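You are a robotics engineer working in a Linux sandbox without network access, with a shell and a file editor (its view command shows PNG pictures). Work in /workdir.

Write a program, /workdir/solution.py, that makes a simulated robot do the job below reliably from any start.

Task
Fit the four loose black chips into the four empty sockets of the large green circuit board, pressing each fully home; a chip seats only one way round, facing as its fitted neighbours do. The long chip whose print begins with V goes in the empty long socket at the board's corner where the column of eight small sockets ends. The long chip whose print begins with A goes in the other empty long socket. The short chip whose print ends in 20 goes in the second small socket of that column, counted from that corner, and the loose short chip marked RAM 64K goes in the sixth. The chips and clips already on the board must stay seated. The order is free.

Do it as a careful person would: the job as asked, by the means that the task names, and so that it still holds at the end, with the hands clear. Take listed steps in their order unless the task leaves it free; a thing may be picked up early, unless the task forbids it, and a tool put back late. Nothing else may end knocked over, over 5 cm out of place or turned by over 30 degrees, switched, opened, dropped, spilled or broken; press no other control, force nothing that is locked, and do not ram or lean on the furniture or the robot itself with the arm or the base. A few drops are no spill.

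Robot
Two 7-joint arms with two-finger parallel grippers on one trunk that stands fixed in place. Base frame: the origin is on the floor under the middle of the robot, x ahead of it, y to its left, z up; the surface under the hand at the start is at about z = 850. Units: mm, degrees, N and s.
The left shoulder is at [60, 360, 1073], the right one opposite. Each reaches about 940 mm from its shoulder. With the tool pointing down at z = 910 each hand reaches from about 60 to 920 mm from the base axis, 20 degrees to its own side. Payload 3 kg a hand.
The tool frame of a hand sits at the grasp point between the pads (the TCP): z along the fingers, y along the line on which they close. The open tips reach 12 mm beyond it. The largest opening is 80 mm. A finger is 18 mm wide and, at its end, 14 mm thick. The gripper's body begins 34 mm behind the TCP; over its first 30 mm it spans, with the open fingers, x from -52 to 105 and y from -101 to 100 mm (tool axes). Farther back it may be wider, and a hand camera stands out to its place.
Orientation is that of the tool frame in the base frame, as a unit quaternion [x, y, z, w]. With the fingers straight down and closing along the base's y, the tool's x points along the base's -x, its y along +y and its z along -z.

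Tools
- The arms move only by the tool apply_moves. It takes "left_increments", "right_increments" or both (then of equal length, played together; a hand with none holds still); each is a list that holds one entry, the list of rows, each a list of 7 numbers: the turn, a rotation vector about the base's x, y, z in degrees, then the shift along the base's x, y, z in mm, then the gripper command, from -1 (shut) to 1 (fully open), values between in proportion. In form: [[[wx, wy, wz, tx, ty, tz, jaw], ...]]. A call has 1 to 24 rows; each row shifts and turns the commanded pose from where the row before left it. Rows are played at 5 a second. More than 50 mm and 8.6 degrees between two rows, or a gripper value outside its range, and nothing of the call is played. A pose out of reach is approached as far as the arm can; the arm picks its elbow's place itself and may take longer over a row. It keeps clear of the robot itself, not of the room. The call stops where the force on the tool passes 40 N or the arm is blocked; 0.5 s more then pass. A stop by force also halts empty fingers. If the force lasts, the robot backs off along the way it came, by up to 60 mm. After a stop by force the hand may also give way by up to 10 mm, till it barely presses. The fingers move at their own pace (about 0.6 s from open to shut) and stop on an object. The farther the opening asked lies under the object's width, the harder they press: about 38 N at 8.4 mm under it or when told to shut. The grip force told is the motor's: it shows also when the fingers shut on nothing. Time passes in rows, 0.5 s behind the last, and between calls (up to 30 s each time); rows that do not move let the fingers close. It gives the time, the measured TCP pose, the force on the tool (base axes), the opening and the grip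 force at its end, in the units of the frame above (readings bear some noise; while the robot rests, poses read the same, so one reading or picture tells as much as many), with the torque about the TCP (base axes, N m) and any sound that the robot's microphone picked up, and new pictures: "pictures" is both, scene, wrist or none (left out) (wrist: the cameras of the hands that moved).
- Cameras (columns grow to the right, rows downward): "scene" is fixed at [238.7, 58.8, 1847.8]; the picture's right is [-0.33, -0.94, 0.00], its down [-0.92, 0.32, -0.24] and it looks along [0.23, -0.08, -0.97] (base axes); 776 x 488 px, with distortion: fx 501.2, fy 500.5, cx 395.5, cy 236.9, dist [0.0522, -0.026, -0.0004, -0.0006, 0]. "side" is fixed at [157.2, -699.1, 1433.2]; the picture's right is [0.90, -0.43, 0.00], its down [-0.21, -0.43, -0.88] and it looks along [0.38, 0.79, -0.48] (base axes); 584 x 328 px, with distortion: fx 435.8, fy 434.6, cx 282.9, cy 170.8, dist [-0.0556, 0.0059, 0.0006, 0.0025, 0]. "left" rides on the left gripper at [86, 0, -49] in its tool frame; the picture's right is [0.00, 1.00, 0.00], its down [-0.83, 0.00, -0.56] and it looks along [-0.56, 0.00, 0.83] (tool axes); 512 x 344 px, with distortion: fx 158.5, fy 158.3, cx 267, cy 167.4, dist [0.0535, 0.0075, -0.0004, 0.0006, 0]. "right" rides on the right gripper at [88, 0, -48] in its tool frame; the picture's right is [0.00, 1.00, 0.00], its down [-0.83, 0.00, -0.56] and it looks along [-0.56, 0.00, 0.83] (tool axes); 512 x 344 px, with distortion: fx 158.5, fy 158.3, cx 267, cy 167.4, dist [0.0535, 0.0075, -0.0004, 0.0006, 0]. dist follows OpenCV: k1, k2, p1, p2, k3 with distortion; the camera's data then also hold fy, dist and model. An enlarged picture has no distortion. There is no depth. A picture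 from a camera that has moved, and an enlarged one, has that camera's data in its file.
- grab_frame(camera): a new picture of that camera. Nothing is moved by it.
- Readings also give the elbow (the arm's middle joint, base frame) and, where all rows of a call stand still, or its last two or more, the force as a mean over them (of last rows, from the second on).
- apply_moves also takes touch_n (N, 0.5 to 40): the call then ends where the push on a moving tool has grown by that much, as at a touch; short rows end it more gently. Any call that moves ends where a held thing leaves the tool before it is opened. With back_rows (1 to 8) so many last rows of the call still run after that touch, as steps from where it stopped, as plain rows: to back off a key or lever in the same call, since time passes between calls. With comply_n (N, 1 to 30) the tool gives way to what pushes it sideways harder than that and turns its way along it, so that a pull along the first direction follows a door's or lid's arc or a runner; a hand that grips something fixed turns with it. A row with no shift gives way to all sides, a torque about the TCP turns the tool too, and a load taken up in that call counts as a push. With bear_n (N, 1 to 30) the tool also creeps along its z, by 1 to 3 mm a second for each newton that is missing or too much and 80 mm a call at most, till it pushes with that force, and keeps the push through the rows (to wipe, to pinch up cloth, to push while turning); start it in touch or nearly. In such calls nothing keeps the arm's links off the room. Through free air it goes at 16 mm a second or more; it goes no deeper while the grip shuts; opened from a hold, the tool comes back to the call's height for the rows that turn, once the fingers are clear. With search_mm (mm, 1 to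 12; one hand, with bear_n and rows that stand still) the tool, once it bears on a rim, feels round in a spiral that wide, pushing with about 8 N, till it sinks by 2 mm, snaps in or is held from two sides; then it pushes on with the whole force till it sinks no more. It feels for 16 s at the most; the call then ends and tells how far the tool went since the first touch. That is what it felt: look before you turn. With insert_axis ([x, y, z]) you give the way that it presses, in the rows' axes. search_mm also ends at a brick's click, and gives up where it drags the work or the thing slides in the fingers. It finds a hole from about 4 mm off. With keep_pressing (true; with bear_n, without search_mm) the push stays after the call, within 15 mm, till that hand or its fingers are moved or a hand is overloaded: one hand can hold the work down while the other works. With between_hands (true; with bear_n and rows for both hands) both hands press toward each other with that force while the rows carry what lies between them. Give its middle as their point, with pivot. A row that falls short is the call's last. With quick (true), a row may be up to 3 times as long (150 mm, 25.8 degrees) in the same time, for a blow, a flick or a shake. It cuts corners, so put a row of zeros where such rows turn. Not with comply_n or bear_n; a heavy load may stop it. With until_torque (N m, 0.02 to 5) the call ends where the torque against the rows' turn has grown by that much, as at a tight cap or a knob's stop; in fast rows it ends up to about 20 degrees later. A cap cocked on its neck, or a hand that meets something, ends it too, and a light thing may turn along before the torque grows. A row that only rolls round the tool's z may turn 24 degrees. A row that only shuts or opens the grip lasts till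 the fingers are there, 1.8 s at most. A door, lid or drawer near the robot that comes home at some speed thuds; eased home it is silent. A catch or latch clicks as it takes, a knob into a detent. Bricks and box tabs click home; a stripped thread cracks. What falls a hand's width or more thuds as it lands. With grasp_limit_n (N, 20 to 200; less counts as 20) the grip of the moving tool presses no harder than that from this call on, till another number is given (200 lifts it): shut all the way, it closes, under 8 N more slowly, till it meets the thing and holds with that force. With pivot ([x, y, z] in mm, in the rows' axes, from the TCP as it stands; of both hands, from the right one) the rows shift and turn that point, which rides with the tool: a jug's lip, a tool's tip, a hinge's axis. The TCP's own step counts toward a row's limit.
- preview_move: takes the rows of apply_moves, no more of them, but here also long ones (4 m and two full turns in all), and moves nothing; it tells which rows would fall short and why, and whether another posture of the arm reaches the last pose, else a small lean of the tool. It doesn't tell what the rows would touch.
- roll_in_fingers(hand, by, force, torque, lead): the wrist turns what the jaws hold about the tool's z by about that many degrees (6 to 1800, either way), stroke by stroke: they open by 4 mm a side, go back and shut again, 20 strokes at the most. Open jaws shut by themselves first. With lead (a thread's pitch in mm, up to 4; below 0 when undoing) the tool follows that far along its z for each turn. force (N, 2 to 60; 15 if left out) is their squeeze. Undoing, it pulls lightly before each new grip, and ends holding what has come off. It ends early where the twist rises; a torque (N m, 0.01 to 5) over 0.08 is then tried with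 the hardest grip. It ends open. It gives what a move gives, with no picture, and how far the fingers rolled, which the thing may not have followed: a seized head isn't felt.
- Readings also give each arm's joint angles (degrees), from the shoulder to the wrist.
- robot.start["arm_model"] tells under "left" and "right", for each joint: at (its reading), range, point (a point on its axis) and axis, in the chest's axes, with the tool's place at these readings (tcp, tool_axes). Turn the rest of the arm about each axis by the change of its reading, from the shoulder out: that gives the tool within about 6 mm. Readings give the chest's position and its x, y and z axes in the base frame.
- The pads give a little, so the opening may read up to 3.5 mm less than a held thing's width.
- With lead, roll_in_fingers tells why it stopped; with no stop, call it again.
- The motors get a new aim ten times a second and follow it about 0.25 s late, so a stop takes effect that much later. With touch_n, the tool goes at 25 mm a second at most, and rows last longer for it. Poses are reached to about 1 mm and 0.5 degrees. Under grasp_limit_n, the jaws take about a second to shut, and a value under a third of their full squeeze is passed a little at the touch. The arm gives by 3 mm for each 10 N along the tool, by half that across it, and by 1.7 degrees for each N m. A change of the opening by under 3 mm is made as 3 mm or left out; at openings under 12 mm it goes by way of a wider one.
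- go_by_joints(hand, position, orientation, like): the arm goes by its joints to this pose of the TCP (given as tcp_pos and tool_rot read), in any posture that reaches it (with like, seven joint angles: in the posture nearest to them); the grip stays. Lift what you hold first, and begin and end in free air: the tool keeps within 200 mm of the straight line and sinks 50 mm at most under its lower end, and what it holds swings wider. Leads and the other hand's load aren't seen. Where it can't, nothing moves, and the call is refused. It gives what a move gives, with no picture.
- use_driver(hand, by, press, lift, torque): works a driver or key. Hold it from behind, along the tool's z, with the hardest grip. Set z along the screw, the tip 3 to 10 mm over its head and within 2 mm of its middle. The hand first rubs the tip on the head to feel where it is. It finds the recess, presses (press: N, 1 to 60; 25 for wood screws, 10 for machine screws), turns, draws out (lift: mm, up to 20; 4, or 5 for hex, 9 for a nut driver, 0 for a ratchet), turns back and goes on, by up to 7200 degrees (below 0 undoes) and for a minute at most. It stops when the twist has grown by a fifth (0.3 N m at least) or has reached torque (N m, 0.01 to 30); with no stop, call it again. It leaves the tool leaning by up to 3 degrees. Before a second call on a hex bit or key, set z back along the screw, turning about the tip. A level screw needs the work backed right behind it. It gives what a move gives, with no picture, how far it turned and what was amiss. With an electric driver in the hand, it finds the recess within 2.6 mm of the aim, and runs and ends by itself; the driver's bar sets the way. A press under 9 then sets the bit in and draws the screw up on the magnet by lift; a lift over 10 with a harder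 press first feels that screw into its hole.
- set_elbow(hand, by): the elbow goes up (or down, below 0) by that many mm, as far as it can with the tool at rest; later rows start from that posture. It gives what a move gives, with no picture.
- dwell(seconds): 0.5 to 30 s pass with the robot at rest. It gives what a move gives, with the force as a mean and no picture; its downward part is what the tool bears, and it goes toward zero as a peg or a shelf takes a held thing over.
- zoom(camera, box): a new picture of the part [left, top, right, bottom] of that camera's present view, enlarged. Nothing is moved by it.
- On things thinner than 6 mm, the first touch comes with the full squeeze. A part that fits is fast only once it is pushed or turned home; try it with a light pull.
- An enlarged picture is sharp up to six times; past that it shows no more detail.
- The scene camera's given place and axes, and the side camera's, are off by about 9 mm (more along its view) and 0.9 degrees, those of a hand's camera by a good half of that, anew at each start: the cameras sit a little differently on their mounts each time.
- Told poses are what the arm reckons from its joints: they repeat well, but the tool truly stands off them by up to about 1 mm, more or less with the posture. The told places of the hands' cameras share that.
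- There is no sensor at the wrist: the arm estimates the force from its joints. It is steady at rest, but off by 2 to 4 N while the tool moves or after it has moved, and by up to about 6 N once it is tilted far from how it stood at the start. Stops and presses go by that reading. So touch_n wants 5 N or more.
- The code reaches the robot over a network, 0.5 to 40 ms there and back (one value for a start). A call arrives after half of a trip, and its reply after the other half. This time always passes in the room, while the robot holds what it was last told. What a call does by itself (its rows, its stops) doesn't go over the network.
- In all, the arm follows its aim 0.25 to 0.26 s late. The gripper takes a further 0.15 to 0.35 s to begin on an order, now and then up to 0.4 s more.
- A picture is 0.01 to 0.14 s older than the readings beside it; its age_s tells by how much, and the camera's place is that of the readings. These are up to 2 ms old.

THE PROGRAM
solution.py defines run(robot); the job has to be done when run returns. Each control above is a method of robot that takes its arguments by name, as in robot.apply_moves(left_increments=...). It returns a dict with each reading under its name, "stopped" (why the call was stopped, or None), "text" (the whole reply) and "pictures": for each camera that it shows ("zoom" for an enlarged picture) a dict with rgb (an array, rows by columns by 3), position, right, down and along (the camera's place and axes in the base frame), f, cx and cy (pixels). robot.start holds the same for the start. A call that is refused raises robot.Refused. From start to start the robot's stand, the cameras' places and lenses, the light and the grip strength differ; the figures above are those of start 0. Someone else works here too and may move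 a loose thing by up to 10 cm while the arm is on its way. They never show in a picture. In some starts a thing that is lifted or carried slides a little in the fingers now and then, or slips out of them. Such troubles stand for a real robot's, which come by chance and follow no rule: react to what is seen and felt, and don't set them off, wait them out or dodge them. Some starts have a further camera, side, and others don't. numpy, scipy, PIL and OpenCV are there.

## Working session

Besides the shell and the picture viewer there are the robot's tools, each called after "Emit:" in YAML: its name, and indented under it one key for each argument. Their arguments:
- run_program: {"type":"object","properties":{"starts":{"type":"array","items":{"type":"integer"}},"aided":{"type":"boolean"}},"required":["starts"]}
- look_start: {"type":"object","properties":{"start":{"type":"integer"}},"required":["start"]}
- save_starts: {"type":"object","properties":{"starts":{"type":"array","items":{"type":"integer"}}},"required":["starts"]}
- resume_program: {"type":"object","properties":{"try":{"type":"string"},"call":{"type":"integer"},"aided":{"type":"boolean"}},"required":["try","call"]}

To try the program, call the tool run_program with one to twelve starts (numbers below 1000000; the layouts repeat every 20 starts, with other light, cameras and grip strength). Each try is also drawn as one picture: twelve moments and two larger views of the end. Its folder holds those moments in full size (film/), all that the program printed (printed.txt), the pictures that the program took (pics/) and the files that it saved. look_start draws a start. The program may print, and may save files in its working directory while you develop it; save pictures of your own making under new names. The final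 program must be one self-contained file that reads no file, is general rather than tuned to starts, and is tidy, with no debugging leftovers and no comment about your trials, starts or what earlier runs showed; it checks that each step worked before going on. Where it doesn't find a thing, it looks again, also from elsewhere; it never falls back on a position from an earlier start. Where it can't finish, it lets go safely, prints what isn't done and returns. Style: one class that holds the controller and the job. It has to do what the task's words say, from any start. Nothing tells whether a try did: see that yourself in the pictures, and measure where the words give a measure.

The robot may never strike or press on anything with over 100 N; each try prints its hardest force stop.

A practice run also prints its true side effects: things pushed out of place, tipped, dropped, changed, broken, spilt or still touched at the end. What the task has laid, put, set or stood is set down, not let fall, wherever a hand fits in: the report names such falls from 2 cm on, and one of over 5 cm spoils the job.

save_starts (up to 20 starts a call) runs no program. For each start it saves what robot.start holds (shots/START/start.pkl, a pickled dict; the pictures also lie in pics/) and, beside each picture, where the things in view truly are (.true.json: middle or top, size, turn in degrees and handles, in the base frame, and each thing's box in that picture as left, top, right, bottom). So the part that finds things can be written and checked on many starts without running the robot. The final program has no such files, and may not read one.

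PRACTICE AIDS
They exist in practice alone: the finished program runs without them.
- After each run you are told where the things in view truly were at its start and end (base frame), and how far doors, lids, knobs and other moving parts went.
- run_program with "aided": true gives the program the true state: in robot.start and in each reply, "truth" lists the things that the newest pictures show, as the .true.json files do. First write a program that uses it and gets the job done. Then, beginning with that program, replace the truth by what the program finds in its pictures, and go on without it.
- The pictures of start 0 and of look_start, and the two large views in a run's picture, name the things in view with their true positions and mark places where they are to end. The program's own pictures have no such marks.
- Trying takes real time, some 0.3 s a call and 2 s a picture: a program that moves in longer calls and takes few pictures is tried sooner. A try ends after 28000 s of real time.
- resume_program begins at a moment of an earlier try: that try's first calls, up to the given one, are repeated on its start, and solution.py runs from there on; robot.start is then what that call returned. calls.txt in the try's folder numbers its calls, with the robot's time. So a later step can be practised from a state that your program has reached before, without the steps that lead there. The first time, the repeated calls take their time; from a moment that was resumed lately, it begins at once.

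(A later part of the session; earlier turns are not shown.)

```bash
cd /workdir; ls; ls dev; wc dev/core.py dev/job.py dev/log.py; cat dev/build.sh
```

```text
dev
pics
runs
shots
solution.py
start0
view
base.py
build.sh
core.py
core_old.py
core_v1.py
d14.py
holds.py
job.py
job_v1.py
log.py
mk_mount.py
mont.py
off.py
rel.py
resume.py
sum.sh
sweep.py
vis.py
x1.py
x2.py
x3.py
x4.py
x5.py
  510  3294 26707 dev/core.py
  528  3214 28217 dev/job.py
   56   230  3247 dev/log.py
 1094  6738 58171 total
#!/bin/sh
# build.sh [extra dev files]: logged solution
cd /workdir && cat dev/core.py dev/job.py dev/log.py "$@" > solution.py && python -c "import solution"
```

```bash
cd /workdir; cat -n dev/core.py
```

```text
     1	"""Fit four loose DIP chips into the four empty sockets of a circuit board.
     2	
     3	Each hand camera is calibrated on its own finger pads. Chips and sockets are found by their rows of pins and then
     4	measured by fitting an edge model to enlarged pictures. A chip is set on its socket and pressed home with the shut
     5	fingers till it snaps in. Poses are 4 x 4 matrices in the base frame (mm, degrees). The frame of a chip or socket sits
     6	in the middle of its top, with x along its length toward the notch and z up.
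     7	"""
     8	import re
     9	from itertools import combinations, product
    10	from types import SimpleNamespace
    11	
    12	import cv2
    13	import numpy as np
    14	from numpy.linalg import inv, norm
    15	from scipy.ndimage import map_coordinates
    16	from scipy.optimize import least_squares
    17	from scipy.spatial.transform import Rotation
    18	
    19	# Packages: pins a side; half sizes of the top; half spans of the pins and of the socket's contacts; depths under the
    20	# top of the pins' shoulders, of the body's underside and of the pins' tips; the place of the pin-1 dot; whether it is
    21	# gripped across or by its ends, and how deep; how far over the socket the fingertips clear the parts around it.
    22	LONG = SimpleNamespace(pins=20, length=25.62, width=6.72, span=7.73, contacts=7.49,
    23	                       shoulder=1.62, body=3.74, height=7.2, dot=(22.4, 4.4), across=True, grip=4.6, room=1.5)
    24	SHORT = SimpleNamespace(pins=8, length=9.6, width=3.0, span=4.06, contacts=3.85,
    25	                        shoulder=1.37, body=3.3, height=6.8, dot=(7.2, 1.8), across=False, grip=3.6, room=5.2)
    26	PITCH, SEATED = 2.54, 4.0
    27	
    28	# The chips of the job: what the print says, the package, and whether a line ends with that text or begins with it.
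    29	MARKS = {"V": (LONG, False), "20": (SHORT, True), "64K": (SHORT, True), "A": (LONG, False)}
    30	
    31	# Gripper, in the tool frame: the fingertips; the black pad's face toward the camera, its upper edge and its thickness;
    32	# the corners of fingers and body that come lowest when the hand leans.
    33	TIP, PAD_FACE, PAD_EDGE, PAD_THICKNESS = 12.2, 8.75, -5.6, 9.45
    34	PROFILE = [(-52, 0, -29), (-PAD_FACE, 0, TIP), (PAD_FACE, 0, TIP), (105, 0, -29)]
    35	TOUCH_FORCE, PRESS_FORCE = 6, 28
    36	SIDE = {"left": 1, "right": -1}
    37	DOWN = np.diag([-1.0, 1.0, -1.0, 1.0])
    38	
    39	# Rough heights of the bench and of the parts on the board, and a height at which a hand passes over everything.
    40	BENCH, BOARD, CLEAR = 850.0, 862.0, 960.0
    41	
    42	
    43	def pose(position=(0, 0, 0), yaw=0.0):
    44	    """A level pose."""
    45	    return offset([*position, 0, 0, yaw])
    46	
    47	
    48	def offset(vector):
    49	    """The transform for a shift and a rotation vector."""
    50	    matrix = np.eye(4)
    51	    matrix[:3, 3] = vector[:3]
    52	    matrix[:3, :3] = Rotation.from_rotvec(vector[3:], degrees=True).as_matrix()
    53	    return matrix
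    54	
    55	
    56	def raised(matrix, by):
    57	    return pose((0, 0, by)) @ matrix
    58	
    59	
    60	def leaned(angle):
    61	    """A turn about the y axis."""
    62	    return offset([0, 0, 0, 0, angle, 0])
    63	
    64	
    65	def rolled(angle):
    66	    """A turn about the x axis."""
    67	    return offset([0, 0, 0, angle, 0, 0])
    68	
    69	
    70	def turn_of(matrix):
    71	    return Rotation.from_matrix(matrix[:3, :3]).as_rotvec(degrees=True)
    72	
    73	
    74	def yaw_of(matrix):
    75	    return np.degrees(np.arctan2(matrix[1, 0], matrix[0, 0]))
    76	
    77	
    78	def tilt_of(matrix):
    79	    return np.degrees(np.arctan2(norm(matrix[:2, 2]), matrix[2, 2]))
    80	
    81	
    82	def righting(matrix):
    83	    """The lean that sets a pose upright; from its back, by the way round in which the hand can lean farther."""
    84	    return wrap(-np.degrees(np.arctan2(matrix[0, 2], matrix[2, 2])) - 60) + 60
    85	
    86	
    87	def level(matrix):
    88	    return pose(matrix[:3, 3], yaw_of(matrix))
    89	
    90	
    91	def apart(first, second):
    92	    """The distance between two poses as seen from above."""
    93	    return norm(first[:2, 3] - second[:2, 3])
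    94	
    95	
    96	def wrap(angle, period=360.0):
    97	    return (angle + period / 2) % period - period / 2
    98	
    99	
   100	def transform(matrix, points):
   101	    return np.asarray(points, float) @ matrix[:3, :3].T + matrix[:3, 3]
   102	
   103	
   104	def grid(*axes):
   105	    """All combinations of the given values, one a row."""
   106	    return np.stack(np.meshgrid(*axes, indexing="ij"), -1).reshape(-1, len(axes))
   107	
   108	
   109	def spread(reach, step):
   110	    count = int(round(reach / step))
   111	    return np.arange(-count, count + 1) * step
   112	
   113	
   114	def solid(kind):
   115	    """Points that fill the box around a chip and its pins, about two to a square mm of each face."""
   116	    halves = (kind.length, kind.contacts, kind.height / 2)
   117	    return grid(*[np.linspace(-half, half, int(3 * half)) for half in halves]) - (0, 0, kind.height / 2)
   118	
   119	
   120	class ChipFitter:
   121	    """The controller of both arms and the job that it does. One hand works while the other is parked."""
   122	
   123	    def __init__(self, robot):
   124	        self.robot = robot
   125	        self.state = robot.start
   126	        self.hand = "left"
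   127	        self.opening = 80.0
   128	        self.sound = None
   129	        self.lens = robot.start["pictures"]
   130	        self.mount = {hand: inv(self.tool(hand)) @ self.camera_pose(self.lens[hand]) for hand in SIDE}
   131	        self.board = None
   132	        self.areas = []
   133	        self.tasks = {mark: SimpleNamespace(mark=mark, kind=kind, chip=None, socket=None, last_place=None,
   134	                                            free_place=None, failed_grips=[], failed_presses=0, done=False)
   135	                      for mark, (kind, _) in MARKS.items()}
   136	
   137	    # ---------------------------------------------------------------- motion
   138	
   139	    def tool(self, hand=None):
   140	        hand = hand or self.hand
   141	        matrix = pose(self.state[hand + "_tcp_pos"])
   142	        matrix[:3, :3] = Rotation.from_quat(self.state[hand + "_tool_rot"]).as_matrix()
   143	        return matrix
   144	
   145	    def width(self):
   146	        return self.state[self.hand + "_grip_width"]
   147	
   148	    def holding(self):
   149	        return self.opening == 0 and self.width() > 3
   150	
   151	    def wrist_yaw(self, yaw, period=360.0):
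   152	        """Of the headings that differ from yaw by whole periods, the easiest one, kept within the wrist's range."""
   153	        easy = -45 * SIDE[self.hand]
   154	        return easy + np.clip(wrap(yaw - easy, period), -110, 110)
   155	
   156	    def play(self, steps, **options):
   157	        """Play steps of turn and shift, and listen for a chip going in or out; tell whether all steps ran."""
   158	        rows = [[*map(float, step), float(self.opening / 40 - 1)] for step in steps]
   159	        for first in range(0, len(rows), 24):
   160	            self.state = self.robot.apply_moves(**{self.hand + "_increments": [rows[first:first + 24]]}, **options)
   161	            for sound in re.findall("snap|pop", self.state.get("heard") or ""):
   162	                self.sound = sound
   163	            if self.state["stopped"]:
   164	                return False
   165	        return True
   166	
   167	    def move(self, *goals, step=40.0, rest=1, **options):
   168	        """Go straight through tool poses, by at most step mm a row; tell whether the hand reached the last one."""
   169	        steps = []
   170	        for start, goal in zip((self.tool(), *goals), goals):
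   171	            turn = self.wrist_yaw(yaw_of(goal @ DOWN)) - self.wrist_yaw(yaw_of(start @ DOWN))
   172	            lean = turn_of(inv(pose(yaw=turn) @ start) @ goal)
   173	            shift = goal[:3, 3] - start[:3, 3]
   174	            count = int(max(norm(shift) / step, (abs(turn) + norm(lean)) / 8)) + 1
   175	            way = [pose(yaw=turn * part) @ start @ offset([0, 0, 0, *lean * part])
   176	                   for part in np.linspace(0, 1, count + 1)]
   177	            steps += [[*turn_of(after @ inv(before)), *shift / count] for before, after in zip(way, way[1:])]
   178	        return self.play(steps + [[0] * 6] * rest, **options) and norm((self.tool() - goals[-1])[:3, 3]) < 12
   179	
   180	    def lower(self, goal, step=1.0, force=TOUCH_FORCE):
   181	        """Go slowly toward a tool pose till the hand is there or meets the force."""
   182	        return self.move(goal, step=step, rest=0, touch_n=force)
   183	
   184	    def travel(self, goal):
   185	        """Go to a tool pose by a way that passes over everything on the bench."""
   186	        over = [raised(end, max(CLEAR - end[2, 3], 0)) for end in (self.tool(), goal)]
   187	        return self.move(*over, goal, rest=2)
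   188	
   189	    def set_jaws(self, opening):
   190	        self.opening = opening
   191	        self.play([[0] * 6] * 2)
   192	
   193	    def park(self, yaw=0):
   194	        self.travel(pose((450, SIDE[self.hand] * 420, 1100), yaw) @ DOWN)
   195	
   196	    def choose_hand(self, frame):
   197	        """Work with the left hand unless the place lies clearly to the right."""
   198	        hand = "left" if frame[1, 3] > -50 else "right"
   199	        if hand != self.hand:
   200	            self.park()
   201	            self.hand = hand
   202	
   203	    # ---------------------------------------------------------------- pictures
   204	
   205	    @staticmethod
   206	    def camera_pose(picture):
   207	        matrix = pose(picture["position"])
   208	        axes = np.stack([picture["right"], picture["down"], picture["along"]], 1)
   209	        matrix[:3, :3] = Rotation.from_matrix(axes).as_matrix()
   210	        return matrix
   211	
   212	    def make_view(self, picture, camera):
   213	        gray = picture["rgb"].astype(np.float32).mean(2)
   214	        return SimpleNamespace(rgb=picture["rgb"], gray=gray, smooth=cv2.GaussianBlur(gray, (0, 0), 1.0),
   215	                               f=picture["f"], centre=np.array([picture["cx"], picture["cy"]]),
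   216	                               camera=camera, tool=self.tool(), width=self.width())
   217	
   218	    def look(self, frame, reach):
   219	        """An enlarged picture, by the hand's camera, of a box with the given half sizes around a frame."""
   220	        lens, camera = self.lens[self.hand], self.tool() @ self.mount[self.hand]
   221	        corners = transform(inv(camera) @ frame, grid(*[(-half, half) for half in reach]))
   222	        flat = corners[:, :2] / np.maximum(corners[:, 2:], 1)
   223	        square = (flat ** 2).sum(1, keepdims=True)
   224	        pixels = flat * (1 + lens["dist"][0] * square + lens["dist"][1] * square ** 2) * lens["f"]
   225	        full = np.array(lens["rgb"].shape[1::-1])
   226	        size = full * np.clip((np.ptp(pixels, axis=0) / full).max(), 1 / 6, 1)
   227	        corner = np.clip((pixels.min(0) + pixels.max(0) - size) / 2 + (lens["cx"], lens["cy"]), 0, full - size)
   228	        box = [int(round(value)) for value in (*corner, *corner + size)]
   229	        return self.make_view(self.robot.zoom(camera=self.hand, box=box)["pictures"]["zoom"], camera)
   230	
   231	    def scan(self, middle, reach):
   232	        """A sharp picture of a wide level area, joined from enlarged ones, as if the camera looked straight down."""
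   233	        half, scale = np.array([45, 66]), 0.3
   234	        counts = np.ceil(np.array(reach) / half).astype(int)
   235	        xs, ys = ((2 * np.arange(count) + 1 - count) * size for count, size in zip(counts, half))
   236	
   237	        def tile(x, y):
   238	            frame = pose(middle + (x, y, 0))
   239	            view = self.look(frame, (*half + 1, 0))
   240	            return self.plan_view(view, view.rgb, frame, half, scale)[:-1, :-1]
   241	
   242	        rgb = np.vstack([np.hstack([tile(x, y) for x in xs]) for y in ys])[::-1].copy()
   243	        eye = (self.tool() @ self.mount[self.hand])[:3, 3]
   244	        column, row = ((eye - middle)[:2] + counts * half) / scale
   245	        picture = {"rgb": rgb, "f": (eye - middle)[2] / scale, "cx": column, "cy": len(rgb) - 1 - row}
   246	        return self.make_view(picture, pose(eye, 180) @ DOWN)
   247	
   248	    @staticmethod
   249	    def project(view, frame, points):
   250	        points = transform(inv(view.camera) @ frame, points)
   251	        return view.centre + view.f * points[..., :2] / points[..., 2:]
   252	
   253	    def plan_view(self, view, image, frame, reach, scale):
   254	        """The image laid on a frame's xy plane: x grows along the columns and y along the rows."""
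   255	        x, y = np.meshgrid(spread(reach[0], scale), spread(reach[1], scale))
   256	        pixels = self.project(view, frame, np.stack([x, y, np.zeros_like(x)], -1)).astype(np.float32)
   257	        return cv2.remap(image, pixels, None, cv2.INTER_LINEAR)
   258	
   259	    # ---------------------------------------------------------------- edge models
   260	
   261	    @staticmethod
   262	    def make_model(groups, body=None):
   263	        """Join groups of (sign, normal, edges). The sign tells which side of the edges is brighter; 0 is either."""
   264	        return SimpleNamespace(edges=np.array([edge for _, _, edges in groups for edge in edges], float),
   265	                               group=np.repeat(np.arange(len(groups)), [len(edges) for _, _, edges in groups]),
   266	                               sign=np.array([group[0] for group in groups]),
   267	                               normal=np.array([group[1] for group in groups], float), body=body)
   268	
   269	    @staticmethod
   270	    def pieces(start, end, count):
   271	        points = np.linspace(start, end, count + 1)
   272	        return list(zip(points, points[1:]))
   273	
   274	    def pad_model(self, width):
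   275	        x, inner, outer, top = PAD_FACE, width / 2 + 1.5, width / 2 + PAD_THICKNESS, PAD_EDGE
   276	        edges = (self.pieces((x, -outer, top + 0.5), (x, -outer, 8.5), 7)
   277	                 + self.pieces((x, outer, 8.5), (x, outer, top + 0.5), 7)
   278	                 + self.pieces((x, outer - 2.2, top), (x, inner, top), 4)
   279	                 + self.pieces((x, -inner, top), (x, 2.2 - outer, top), 4))
   280	        return self.make_model([(-1, (1, 0, 0), edges)])
   281	
   282	    def socket_model(self, kind):
   283	        square = np.array([(-1, -1, 0), (-1, 1, 0), (1, 1, 0), (1, -1, 0), (-1, -1, 0)]) * (0.7, 0.61, 0)
   284	        contacts = grid((np.arange(kind.pins) - (kind.pins - 1) / 2) * PITCH, (-kind.contacts, kind.contacts), [0])
< truncated lines 285-289 >
...) * PITCH
   290	        y, end, half = kind.span, kind.length, kind.width - 0.2
   291	        top, under, tip = -kind.shoulder, -kind.body, -kind.height
   292	
   293	        def flanks(size, start, stop):
   294	            return [edge for x in pins for edge in (((x - size, *start), (x - size, *stop)),
   295	                                                    ((x + size, *stop), (x + size, *start)))]
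   296	
   297	        def rims(size, z):
   298	            return [((x - size, y, z), (x + size, y, z)) for x in pins]
   299	
   300	        def side_edge(z):
   301	            return self.pieces((1 - end, kind.width, z), (end - 1, kind.width, z), kind.pins)
   302	
   303	        def end_edge(z):
   304	            return self.pieces((end, half, z), (end, -half, z), kind.pins // 2)
   305	
   306	        shoulders = flanks(0.78, (y - 0.7, top), (y, top))
   307	        legs = flanks(0.3, (y, tip + 2.7), (y, tip)) + rims(0.3, tip)
   308	        ahead, out, up = np.eye(3)
   309	        one_side = [(1, up, shoulders), (0, up, rims(0.78, top)), (0, up, side_edge(0)), (0, up, end_edge(0)),
   310	                    (1, out, flanks(0.78, (y, top), (y, top - 1))), (0, out, legs), (0, ahead, end_edge(under)),
   311	                    (0, -out, legs), (1, -up, shoulders), (0, -up, side_edge(under)), (0, -up, end_edge(under))]
   312	        flip = np.array([-1, -1, 1])
   313	        other_side = [(sign, flip * normal, flip * np.array(edges)) for sign, normal, edges in one_side]
   314	        body = ((0.05 - end, 0.05 - kind.width, under + 0.02), (end - 0.05, kind.width - 0.05, -0.02))
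   315	        return self.make_model(one_side + other_side, body)
   316	
   317	    @staticmethod
   318	    def hidden(points, eye, box):
   319	        """Which of the points a box hides from the eye."""
   320	        low, high = ((np.array(corner) - points) / (eye - points + 1e-9) for corner in box)
   321	        return np.maximum(np.minimum(low, high).max(1), 0) < np.maximum(low, high).min(1)
   322	
   323	    def visible(self, view, model, frame):
   324	        """The part of a chip's model that neither its body nor the fingers hide."""
   325	        if model.body is None:
   326	            return model
   327	        middles, eye = model.edges.mean(1), (inv(frame) @ view.camera)[:3, 3]
   328	        keep = ((eye - middles) * model.normal[model.group]).sum(1) > 0.35 * norm(eye - middles, axis=1)
   329	        keep &= ~self.hidden(middles, eye, model.body)
   330	        middles, eye = transform(inv(view.tool) @ frame, middles), (inv(view.tool) @ view.camera)[:3, 3]
   331	        for side in (1, -1):
   332	            finger = ((-PAD_FACE, side * view.width / 2, -30), (PAD_FACE, side * (view.width / 2 + 15), TIP))
   333	            keep &= ~self.hidden(middles, eye, finger)
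   334	        return SimpleNamespace(**{**vars(model), "edges": model.edges[keep], "group": model.group[keep]})
   335	
   336	    def outline(self, view, model, frame):
   337	        """The ends of the model's edges in the picture, and their normals."""
   338	        ends = self.project(view, frame, model.edges)
   339	        along = ends[:, 1] - ends[:, 0]
   340	        return ends, along[:, ::-1] * (-1, 1) / norm(along, axis=1, keepdims=True)
   341	
   342	    def align(self, view, model, frames, shifts):
   343	        """Of all the frames, each moved by all the shifts, the pose whose edges agree best with the picture."""
   344	        to_camera = inv(view.camera)
   345	        blur = max(1.0, 0.15 * view.f / (to_camera @ frames[0])[2, 3])
   346	        image = np.log(cv2.GaussianBlur(view.gray, (0, 0), blur) + 8)
   347	        slopes = [np.pad(slope[1:-1, 1:-1] * 20 * blur, 1) for slope in np.gradient(image)]
   348	        moved = (shifts @ to_camera[:3, :3].T).astype(np.float32)
   349	        best = []
   350	        for frame in frames:
   351	            shown = self.visible(view, model, frame)
   352	            members = np.eye(len(model.sign), dtype=np.float32)[shown.group]
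   353	            normals = self.outline(view, shown, frame)[1].astype(np.float32)
   354	            middles = transform(to_camera @ frame, shown.edges.mean(1)).astype(np.float32)
   355	            x, y, z = (moved[:, None, axis] + middles[:, axis] for axis in range(3))
   356	            column = np.clip(x / z * view.f + float(view.centre[0] + 0.5), 0, image.shape[1] - 1).astype(np.int32)
   357	            row = np.clip(y / z * view.f + float(view.centre[1] + 0.5), 0, image.shape[0] - 1).astype(np.int32)
   358	            sums = np.tanh(slopes[1][row, column] * normals[:, 0] + slopes[0][row, column] * normals[:, 1]) @ members
   359	            scores = np.where(model.sign == 0, abs(sums), sums * model.sign).sum(1)
   360	            best.append((scores.max(), pose(shifts[scores.argmax()]) @ frame))
   361	        return max(best, key=lambda entry: entry[0])[1]
   362	
   363	    def find_edges(self, view, model, frame, reach):
   364	        """For each edge of the model: where it is in the picture, its normal, and how clearly it shows."""
   365	        ends, normals = self.outline(view, model, frame)
   366	        across = spread(reach + 0.75, 0.25)
   367	        points = np.linspace(ends[:, 0], ends[:, 1], 9)[1:-1, :, None] + normals[:, None] * across[:, None]
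   368	        values = map_coordinates(view.smooth, [points[..., 1], points[..., 0]], order=1, mode="nearest").mean(0)
   369	        across, rise = across[3:-3], values[:, 6:] - values[:, :-6]
   370	        contrast = np.tanh(8 * rise / (values[:, 6:] + values[:, :-6] + 10)) @ np.exp(-(across / 2) ** 2)
   371	        seen = np.sign(np.bincount(model.group, contrast, len(model.sign)))
   372	        rise = rise * np.where(model.sign == 0, seen, model.sign)[model.group, None]
   373	        peak, at = rise.max(1), across[rise.argmax(1)]
   374	        mass = np.maximum(rise - 0.7 * peak[:, None], 0) * (abs(across - at[:, None]) < 2)
   375	        places = ends.mean(1) + normals * (mass @ across / (mass.sum(1) + 1e-9))[:, None]
   376	        inside = ((places > 3) & (places < np.array(view.gray.shape[::-1]) - 4)).all(1) & (abs(at) < reach)
   377	        length = np.minimum(norm(ends[:, 1] - ends[:, 0], axis=1), 20)
   378	        return places, normals, inside * np.clip(peak / 3, 0, 1) * np.sqrt(length / 10)
   379	
   380	    def edge_errors(self, view, model, frame, found):
   381	        places, normals, _ = found
   382	        return ((self.project(view, frame, model.edges).mean(1) - places) * normals).sum(1)
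   383	
   384	    def refine(self, view, model, frame, play):
   385	        """Fit the pose, whose six parts may vary by about play; also give the share of edges that then agree."""
   386	        model, change, play = self.visible(view, model, frame), np.zeros(6), np.array(play, float)
   387	        if len(model.edges) < 12:
   388	            return frame, 0.0
   389	        for reach in (4.0, 3.0, 2.5):
   390	            found = self.find_edges(view, model, frame @ offset(change), reach)
   391	            change = least_squares(
   392	                lambda v: np.r_[self.edge_errors(view, model, frame @ offset(v), found) * found[2] / 0.4, v / play],
   393	                change, loss="soft_l1", x_scale=play).x
   394	        frame = frame @ offset(change)
   395	        return frame, np.mean((found[2] > 0.2) & (abs(self.edge_errors(view, model, frame, found)) < 0.9))
   396	
   397	    # ---------------------------------------------------------------- finding and reading
   398	
   399	    def pin_rows(self, view, planes, reach, kinds=(LONG, SHORT), paired=True):
   400	        """Chips and sockets, or else single rows of pins, as rows of bright spots along the x axis of some plane."""
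   401	        scale, found = PITCH / 4, []
   402	        blur = max(0.4, 0.25 * view.f / norm(planes[0][:3, 3] - view.camera[:3, 3]))
   403	        image = np.log(cv2.GaussianBlur(view.gray, (0, 0), blur) + 8)
   404	        for plane in planes:
   405	            plan = self.plan_view(view, image, plane, (reach, reach), scale)
   406	            spots = np.clip((plan - np.maximum(np.roll(plan, 2, 1), np.roll(plan, -2, 1))) / 0.15, -0.5, None)
   407	            spots = np.tanh(np.maximum(spots, np.roll(spots, -1, 0)))
   408	            for kind in kinds:
   409	                last, half = 2 * (kind.pins - 1), round(kind.contacts / scale) if paired else 0
   410	                row = sum(np.roll(spots, step, 1) for step in range(-last, last + 1, 4))
   411	                row -= sum(np.maximum(np.roll(spots, step, 1), 0) for step in (-last - 4, last + 4))
   412	                score = np.minimum(np.roll(row, half, 0), np.roll(row, -half, 0)) / kind.pins
   413	                for i, j in np.argwhere((score > 0.45) & (score == cv2.dilate(score, np.ones((7, 21))))):
   414	                    place = plane @ pose([(j - len(plan) // 2) * scale, (i + 0.5 - len(plan) // 2) * scale, 0])
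   415	                    found.append(SimpleNamespace(kind=kind, pose=place, score=score[i, j]))
   416	        found = self.distinct(found)
   417	        for item in found:
   418	            floor = self.plan_view(view, view.rgb, item.pose, (item.kind.length - 4, item.kind.width - 2), 0.5)
   419	            item.empty = paired and self.greenness(floor).mean() > 0.12
   420	        return found
   421	
   422	    @staticmethod
   423	    def distinct(found):
   424	        """The finds, best first, without those that lie on a better one."""
   425	        kept, places = [], np.array([item.pose[:3, 3] for item in found])
   426	        scores = np.array([item.score for item in found])
   427	        while scores.any():
   428	            kept.append(found[scores.argmax()])
   429	            near = abs(transform(inv(kept[-1].pose), places)[:, :2]) < (kept[-1].kind.length, kept[-1].kind.width)
   430	            scores[near.all(1)] = 0
   431	        return kept
   432	
   433	    @staticmethod
   434	    def greenness(rgb):
   435	        red, green, blue = np.moveaxis(rgb.astype(np.float32), -1, 0)
   436	        return (green - np.maximum(red, 0.8 * blue)) / (green + 8)
   437	
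   438	    @staticmethod
   439	    def detail(gray):
   440	        """The fine pattern of a picture, whatever its brightness."""
   441	        image = np.log(gray + 8)
   442	        return cv2.GaussianBlur(image, (0, 0), 0.8) - cv2.GaussianBlur(image, (0, 0), 4)
   443	
   444	    def new_patches(self, area, view, kind):
   445	        """The frames of the patches, about as long as a chip, that were not there in the area's first scan."""
   446	        scale, window = 0.6, (15, 15)
   447	        old, new = (self.detail(self.plan_view(scan, scan.smooth, area.pose, area.reach, scale))
   448	                    for scan in (area.first, view))
   449	        unlike = np.min([cv2.blur((new - np.roll(old, shift, (0, 1))) ** 2, window)
   450	                         for shift in grid(spread(7, 1), spread(7, 1))], axis=0)
   451	        old, new = cv2.blur(old ** 2, window), cv2.blur(new ** 2, window)
   452	        fresh = (unlike - np.maximum(old - new, 0) / 2 > 0.25 * (old + new + 0.005)).astype(np.uint8)
   453	        fresh = cv2.morphologyEx(fresh, cv2.MORPH_CLOSE, np.ones(window))
   454	        patches = []
   455	        for contour in cv2.findContours(fresh, cv2.RETR_EXTERNAL, cv2.CHAIN_APPROX_SIMPLE)[0]:
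   456	            middle, size, yaw = cv2.minAreaRect(contour)
   457	            if -5 < max(size) * scale / 2 - kind.length < 12 and min(size) * scale > kind.width:
   458	                place = np.array(middle) * scale - area.reach
   459	                patches.append(area.pose @ pose((*place, 0), yaw + (0 if size[0] > size[1] else 90)))
   460	        return patches
   461	
   462	    @staticmethod
   463	    def ray_shifts(view, frame, sideways, depth, step):
   464	        """Shifts of a frame across and along the camera's line of sight to it."""
   465	        ray = frame[:3, 3] - view.camera[:3, 3]
   466	        axes = np.linalg.svd(ray[None])[2]
   467	        return grid(spread(depth, 3 * step), spread(sideways, step), spread(sideways, step)) @ axes
   468	
   469	    def notch_sign(self, view, kind, frame):
   470	        """Above 0 where the pin-1 dot and the notch lie toward the frame's +x, below 0 for the other end."""
   471	        image, marks = np.log(view.smooth + 8), []
   472	        for end in (frame, frame @ pose(yaw=180)):
   473	            dot = self.plan_view(view, image, end @ pose([*kind.dot, 0]), (0.8, 0.8), 0.1)
   474	            notch = self.plan_view(view, image, end @ pose([kind.length - 0.9, 0, 0]), (0.4, 0.5), 0.1)
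   475	            marks.append(2 * dot.std() + np.median(dot) - notch.mean())
   476	        return marks[0] - marks[1]
   477	
   478	    def print_lines(self, view, kind, frame):
   479	        """The lines of print on a chip's top, each cut to its ink, in both ways of reading."""
   480	        top = self.plan_view(view, view.gray, frame, (min(kind.length - 3.2, 9), kind.width - 0.4), 0.05)[::-1]
   481	        top = cv2.GaussianBlur(top, (0, 0), 1.0)
   482	        top = cv2.morphologyEx(top, cv2.MORPH_TOPHAT, np.ones((25, 25)))
   483	        ink = (top > (np.median(top) + np.percentile(top, 99)) / 2).astype(np.uint8)
   484	        inked = np.diff(np.r_[0, ink.sum(1) > 0.15 * ink.sum(1).max(), 0])
   485	        lines = []
   486	        for first, last in zip(np.flatnonzero(inked > 0), np.flatnonzero(inked < 0)):
   487	            columns = np.flatnonzero(ink[first:last].sum(0) > 2)
   488	            if last - first >= 15 and len(columns) > 30:
   489	                line = top[first:last, columns[0]:columns[-1] + 1]
   490	                lines += [line, line[::-1, ::-1]]
   491	        return lines
   492	
   493	    @staticmethod
   494	    def likeness(lines, text, at_end):
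   495	        """How well some line begins, or ends, with the text."""
   496	        glyphs = np.zeros((120, 80 * len(text) + 40), np.uint8)
   497	        cv2.putText(glyphs, text, (20, 90), cv2.FONT_HERSHEY_SIMPLEX, 3, 255, 12)
   498	        left, top, width, height = cv2.boundingRect(glyphs)
   499	        glyphs = glyphs[top:top + height, left:left + width].astype(np.float32)
   500	        best = 0.0
   501	        for line in lines:
   502	            for squeeze in np.arange(0.6, 1.15, 0.02):
   503	                size = int(squeeze * len(line) * width / height)
   504	                if size <= line.shape[1]:
   505	                    pair = (line[:, -size:] if at_end else line[:, :size],
   506	                            cv2.resize(glyphs, (size, len(line)), interpolation=cv2.INTER_AREA))
   507	                    seen, drawn = (cv2.GaussianBlur(part, (0, 0), len(line) / 16).ravel() for part in pair)
   508	                    best = max(best, np.corrcoef(seen, drawn)[0, 1])
   509	        return best
   510	
```

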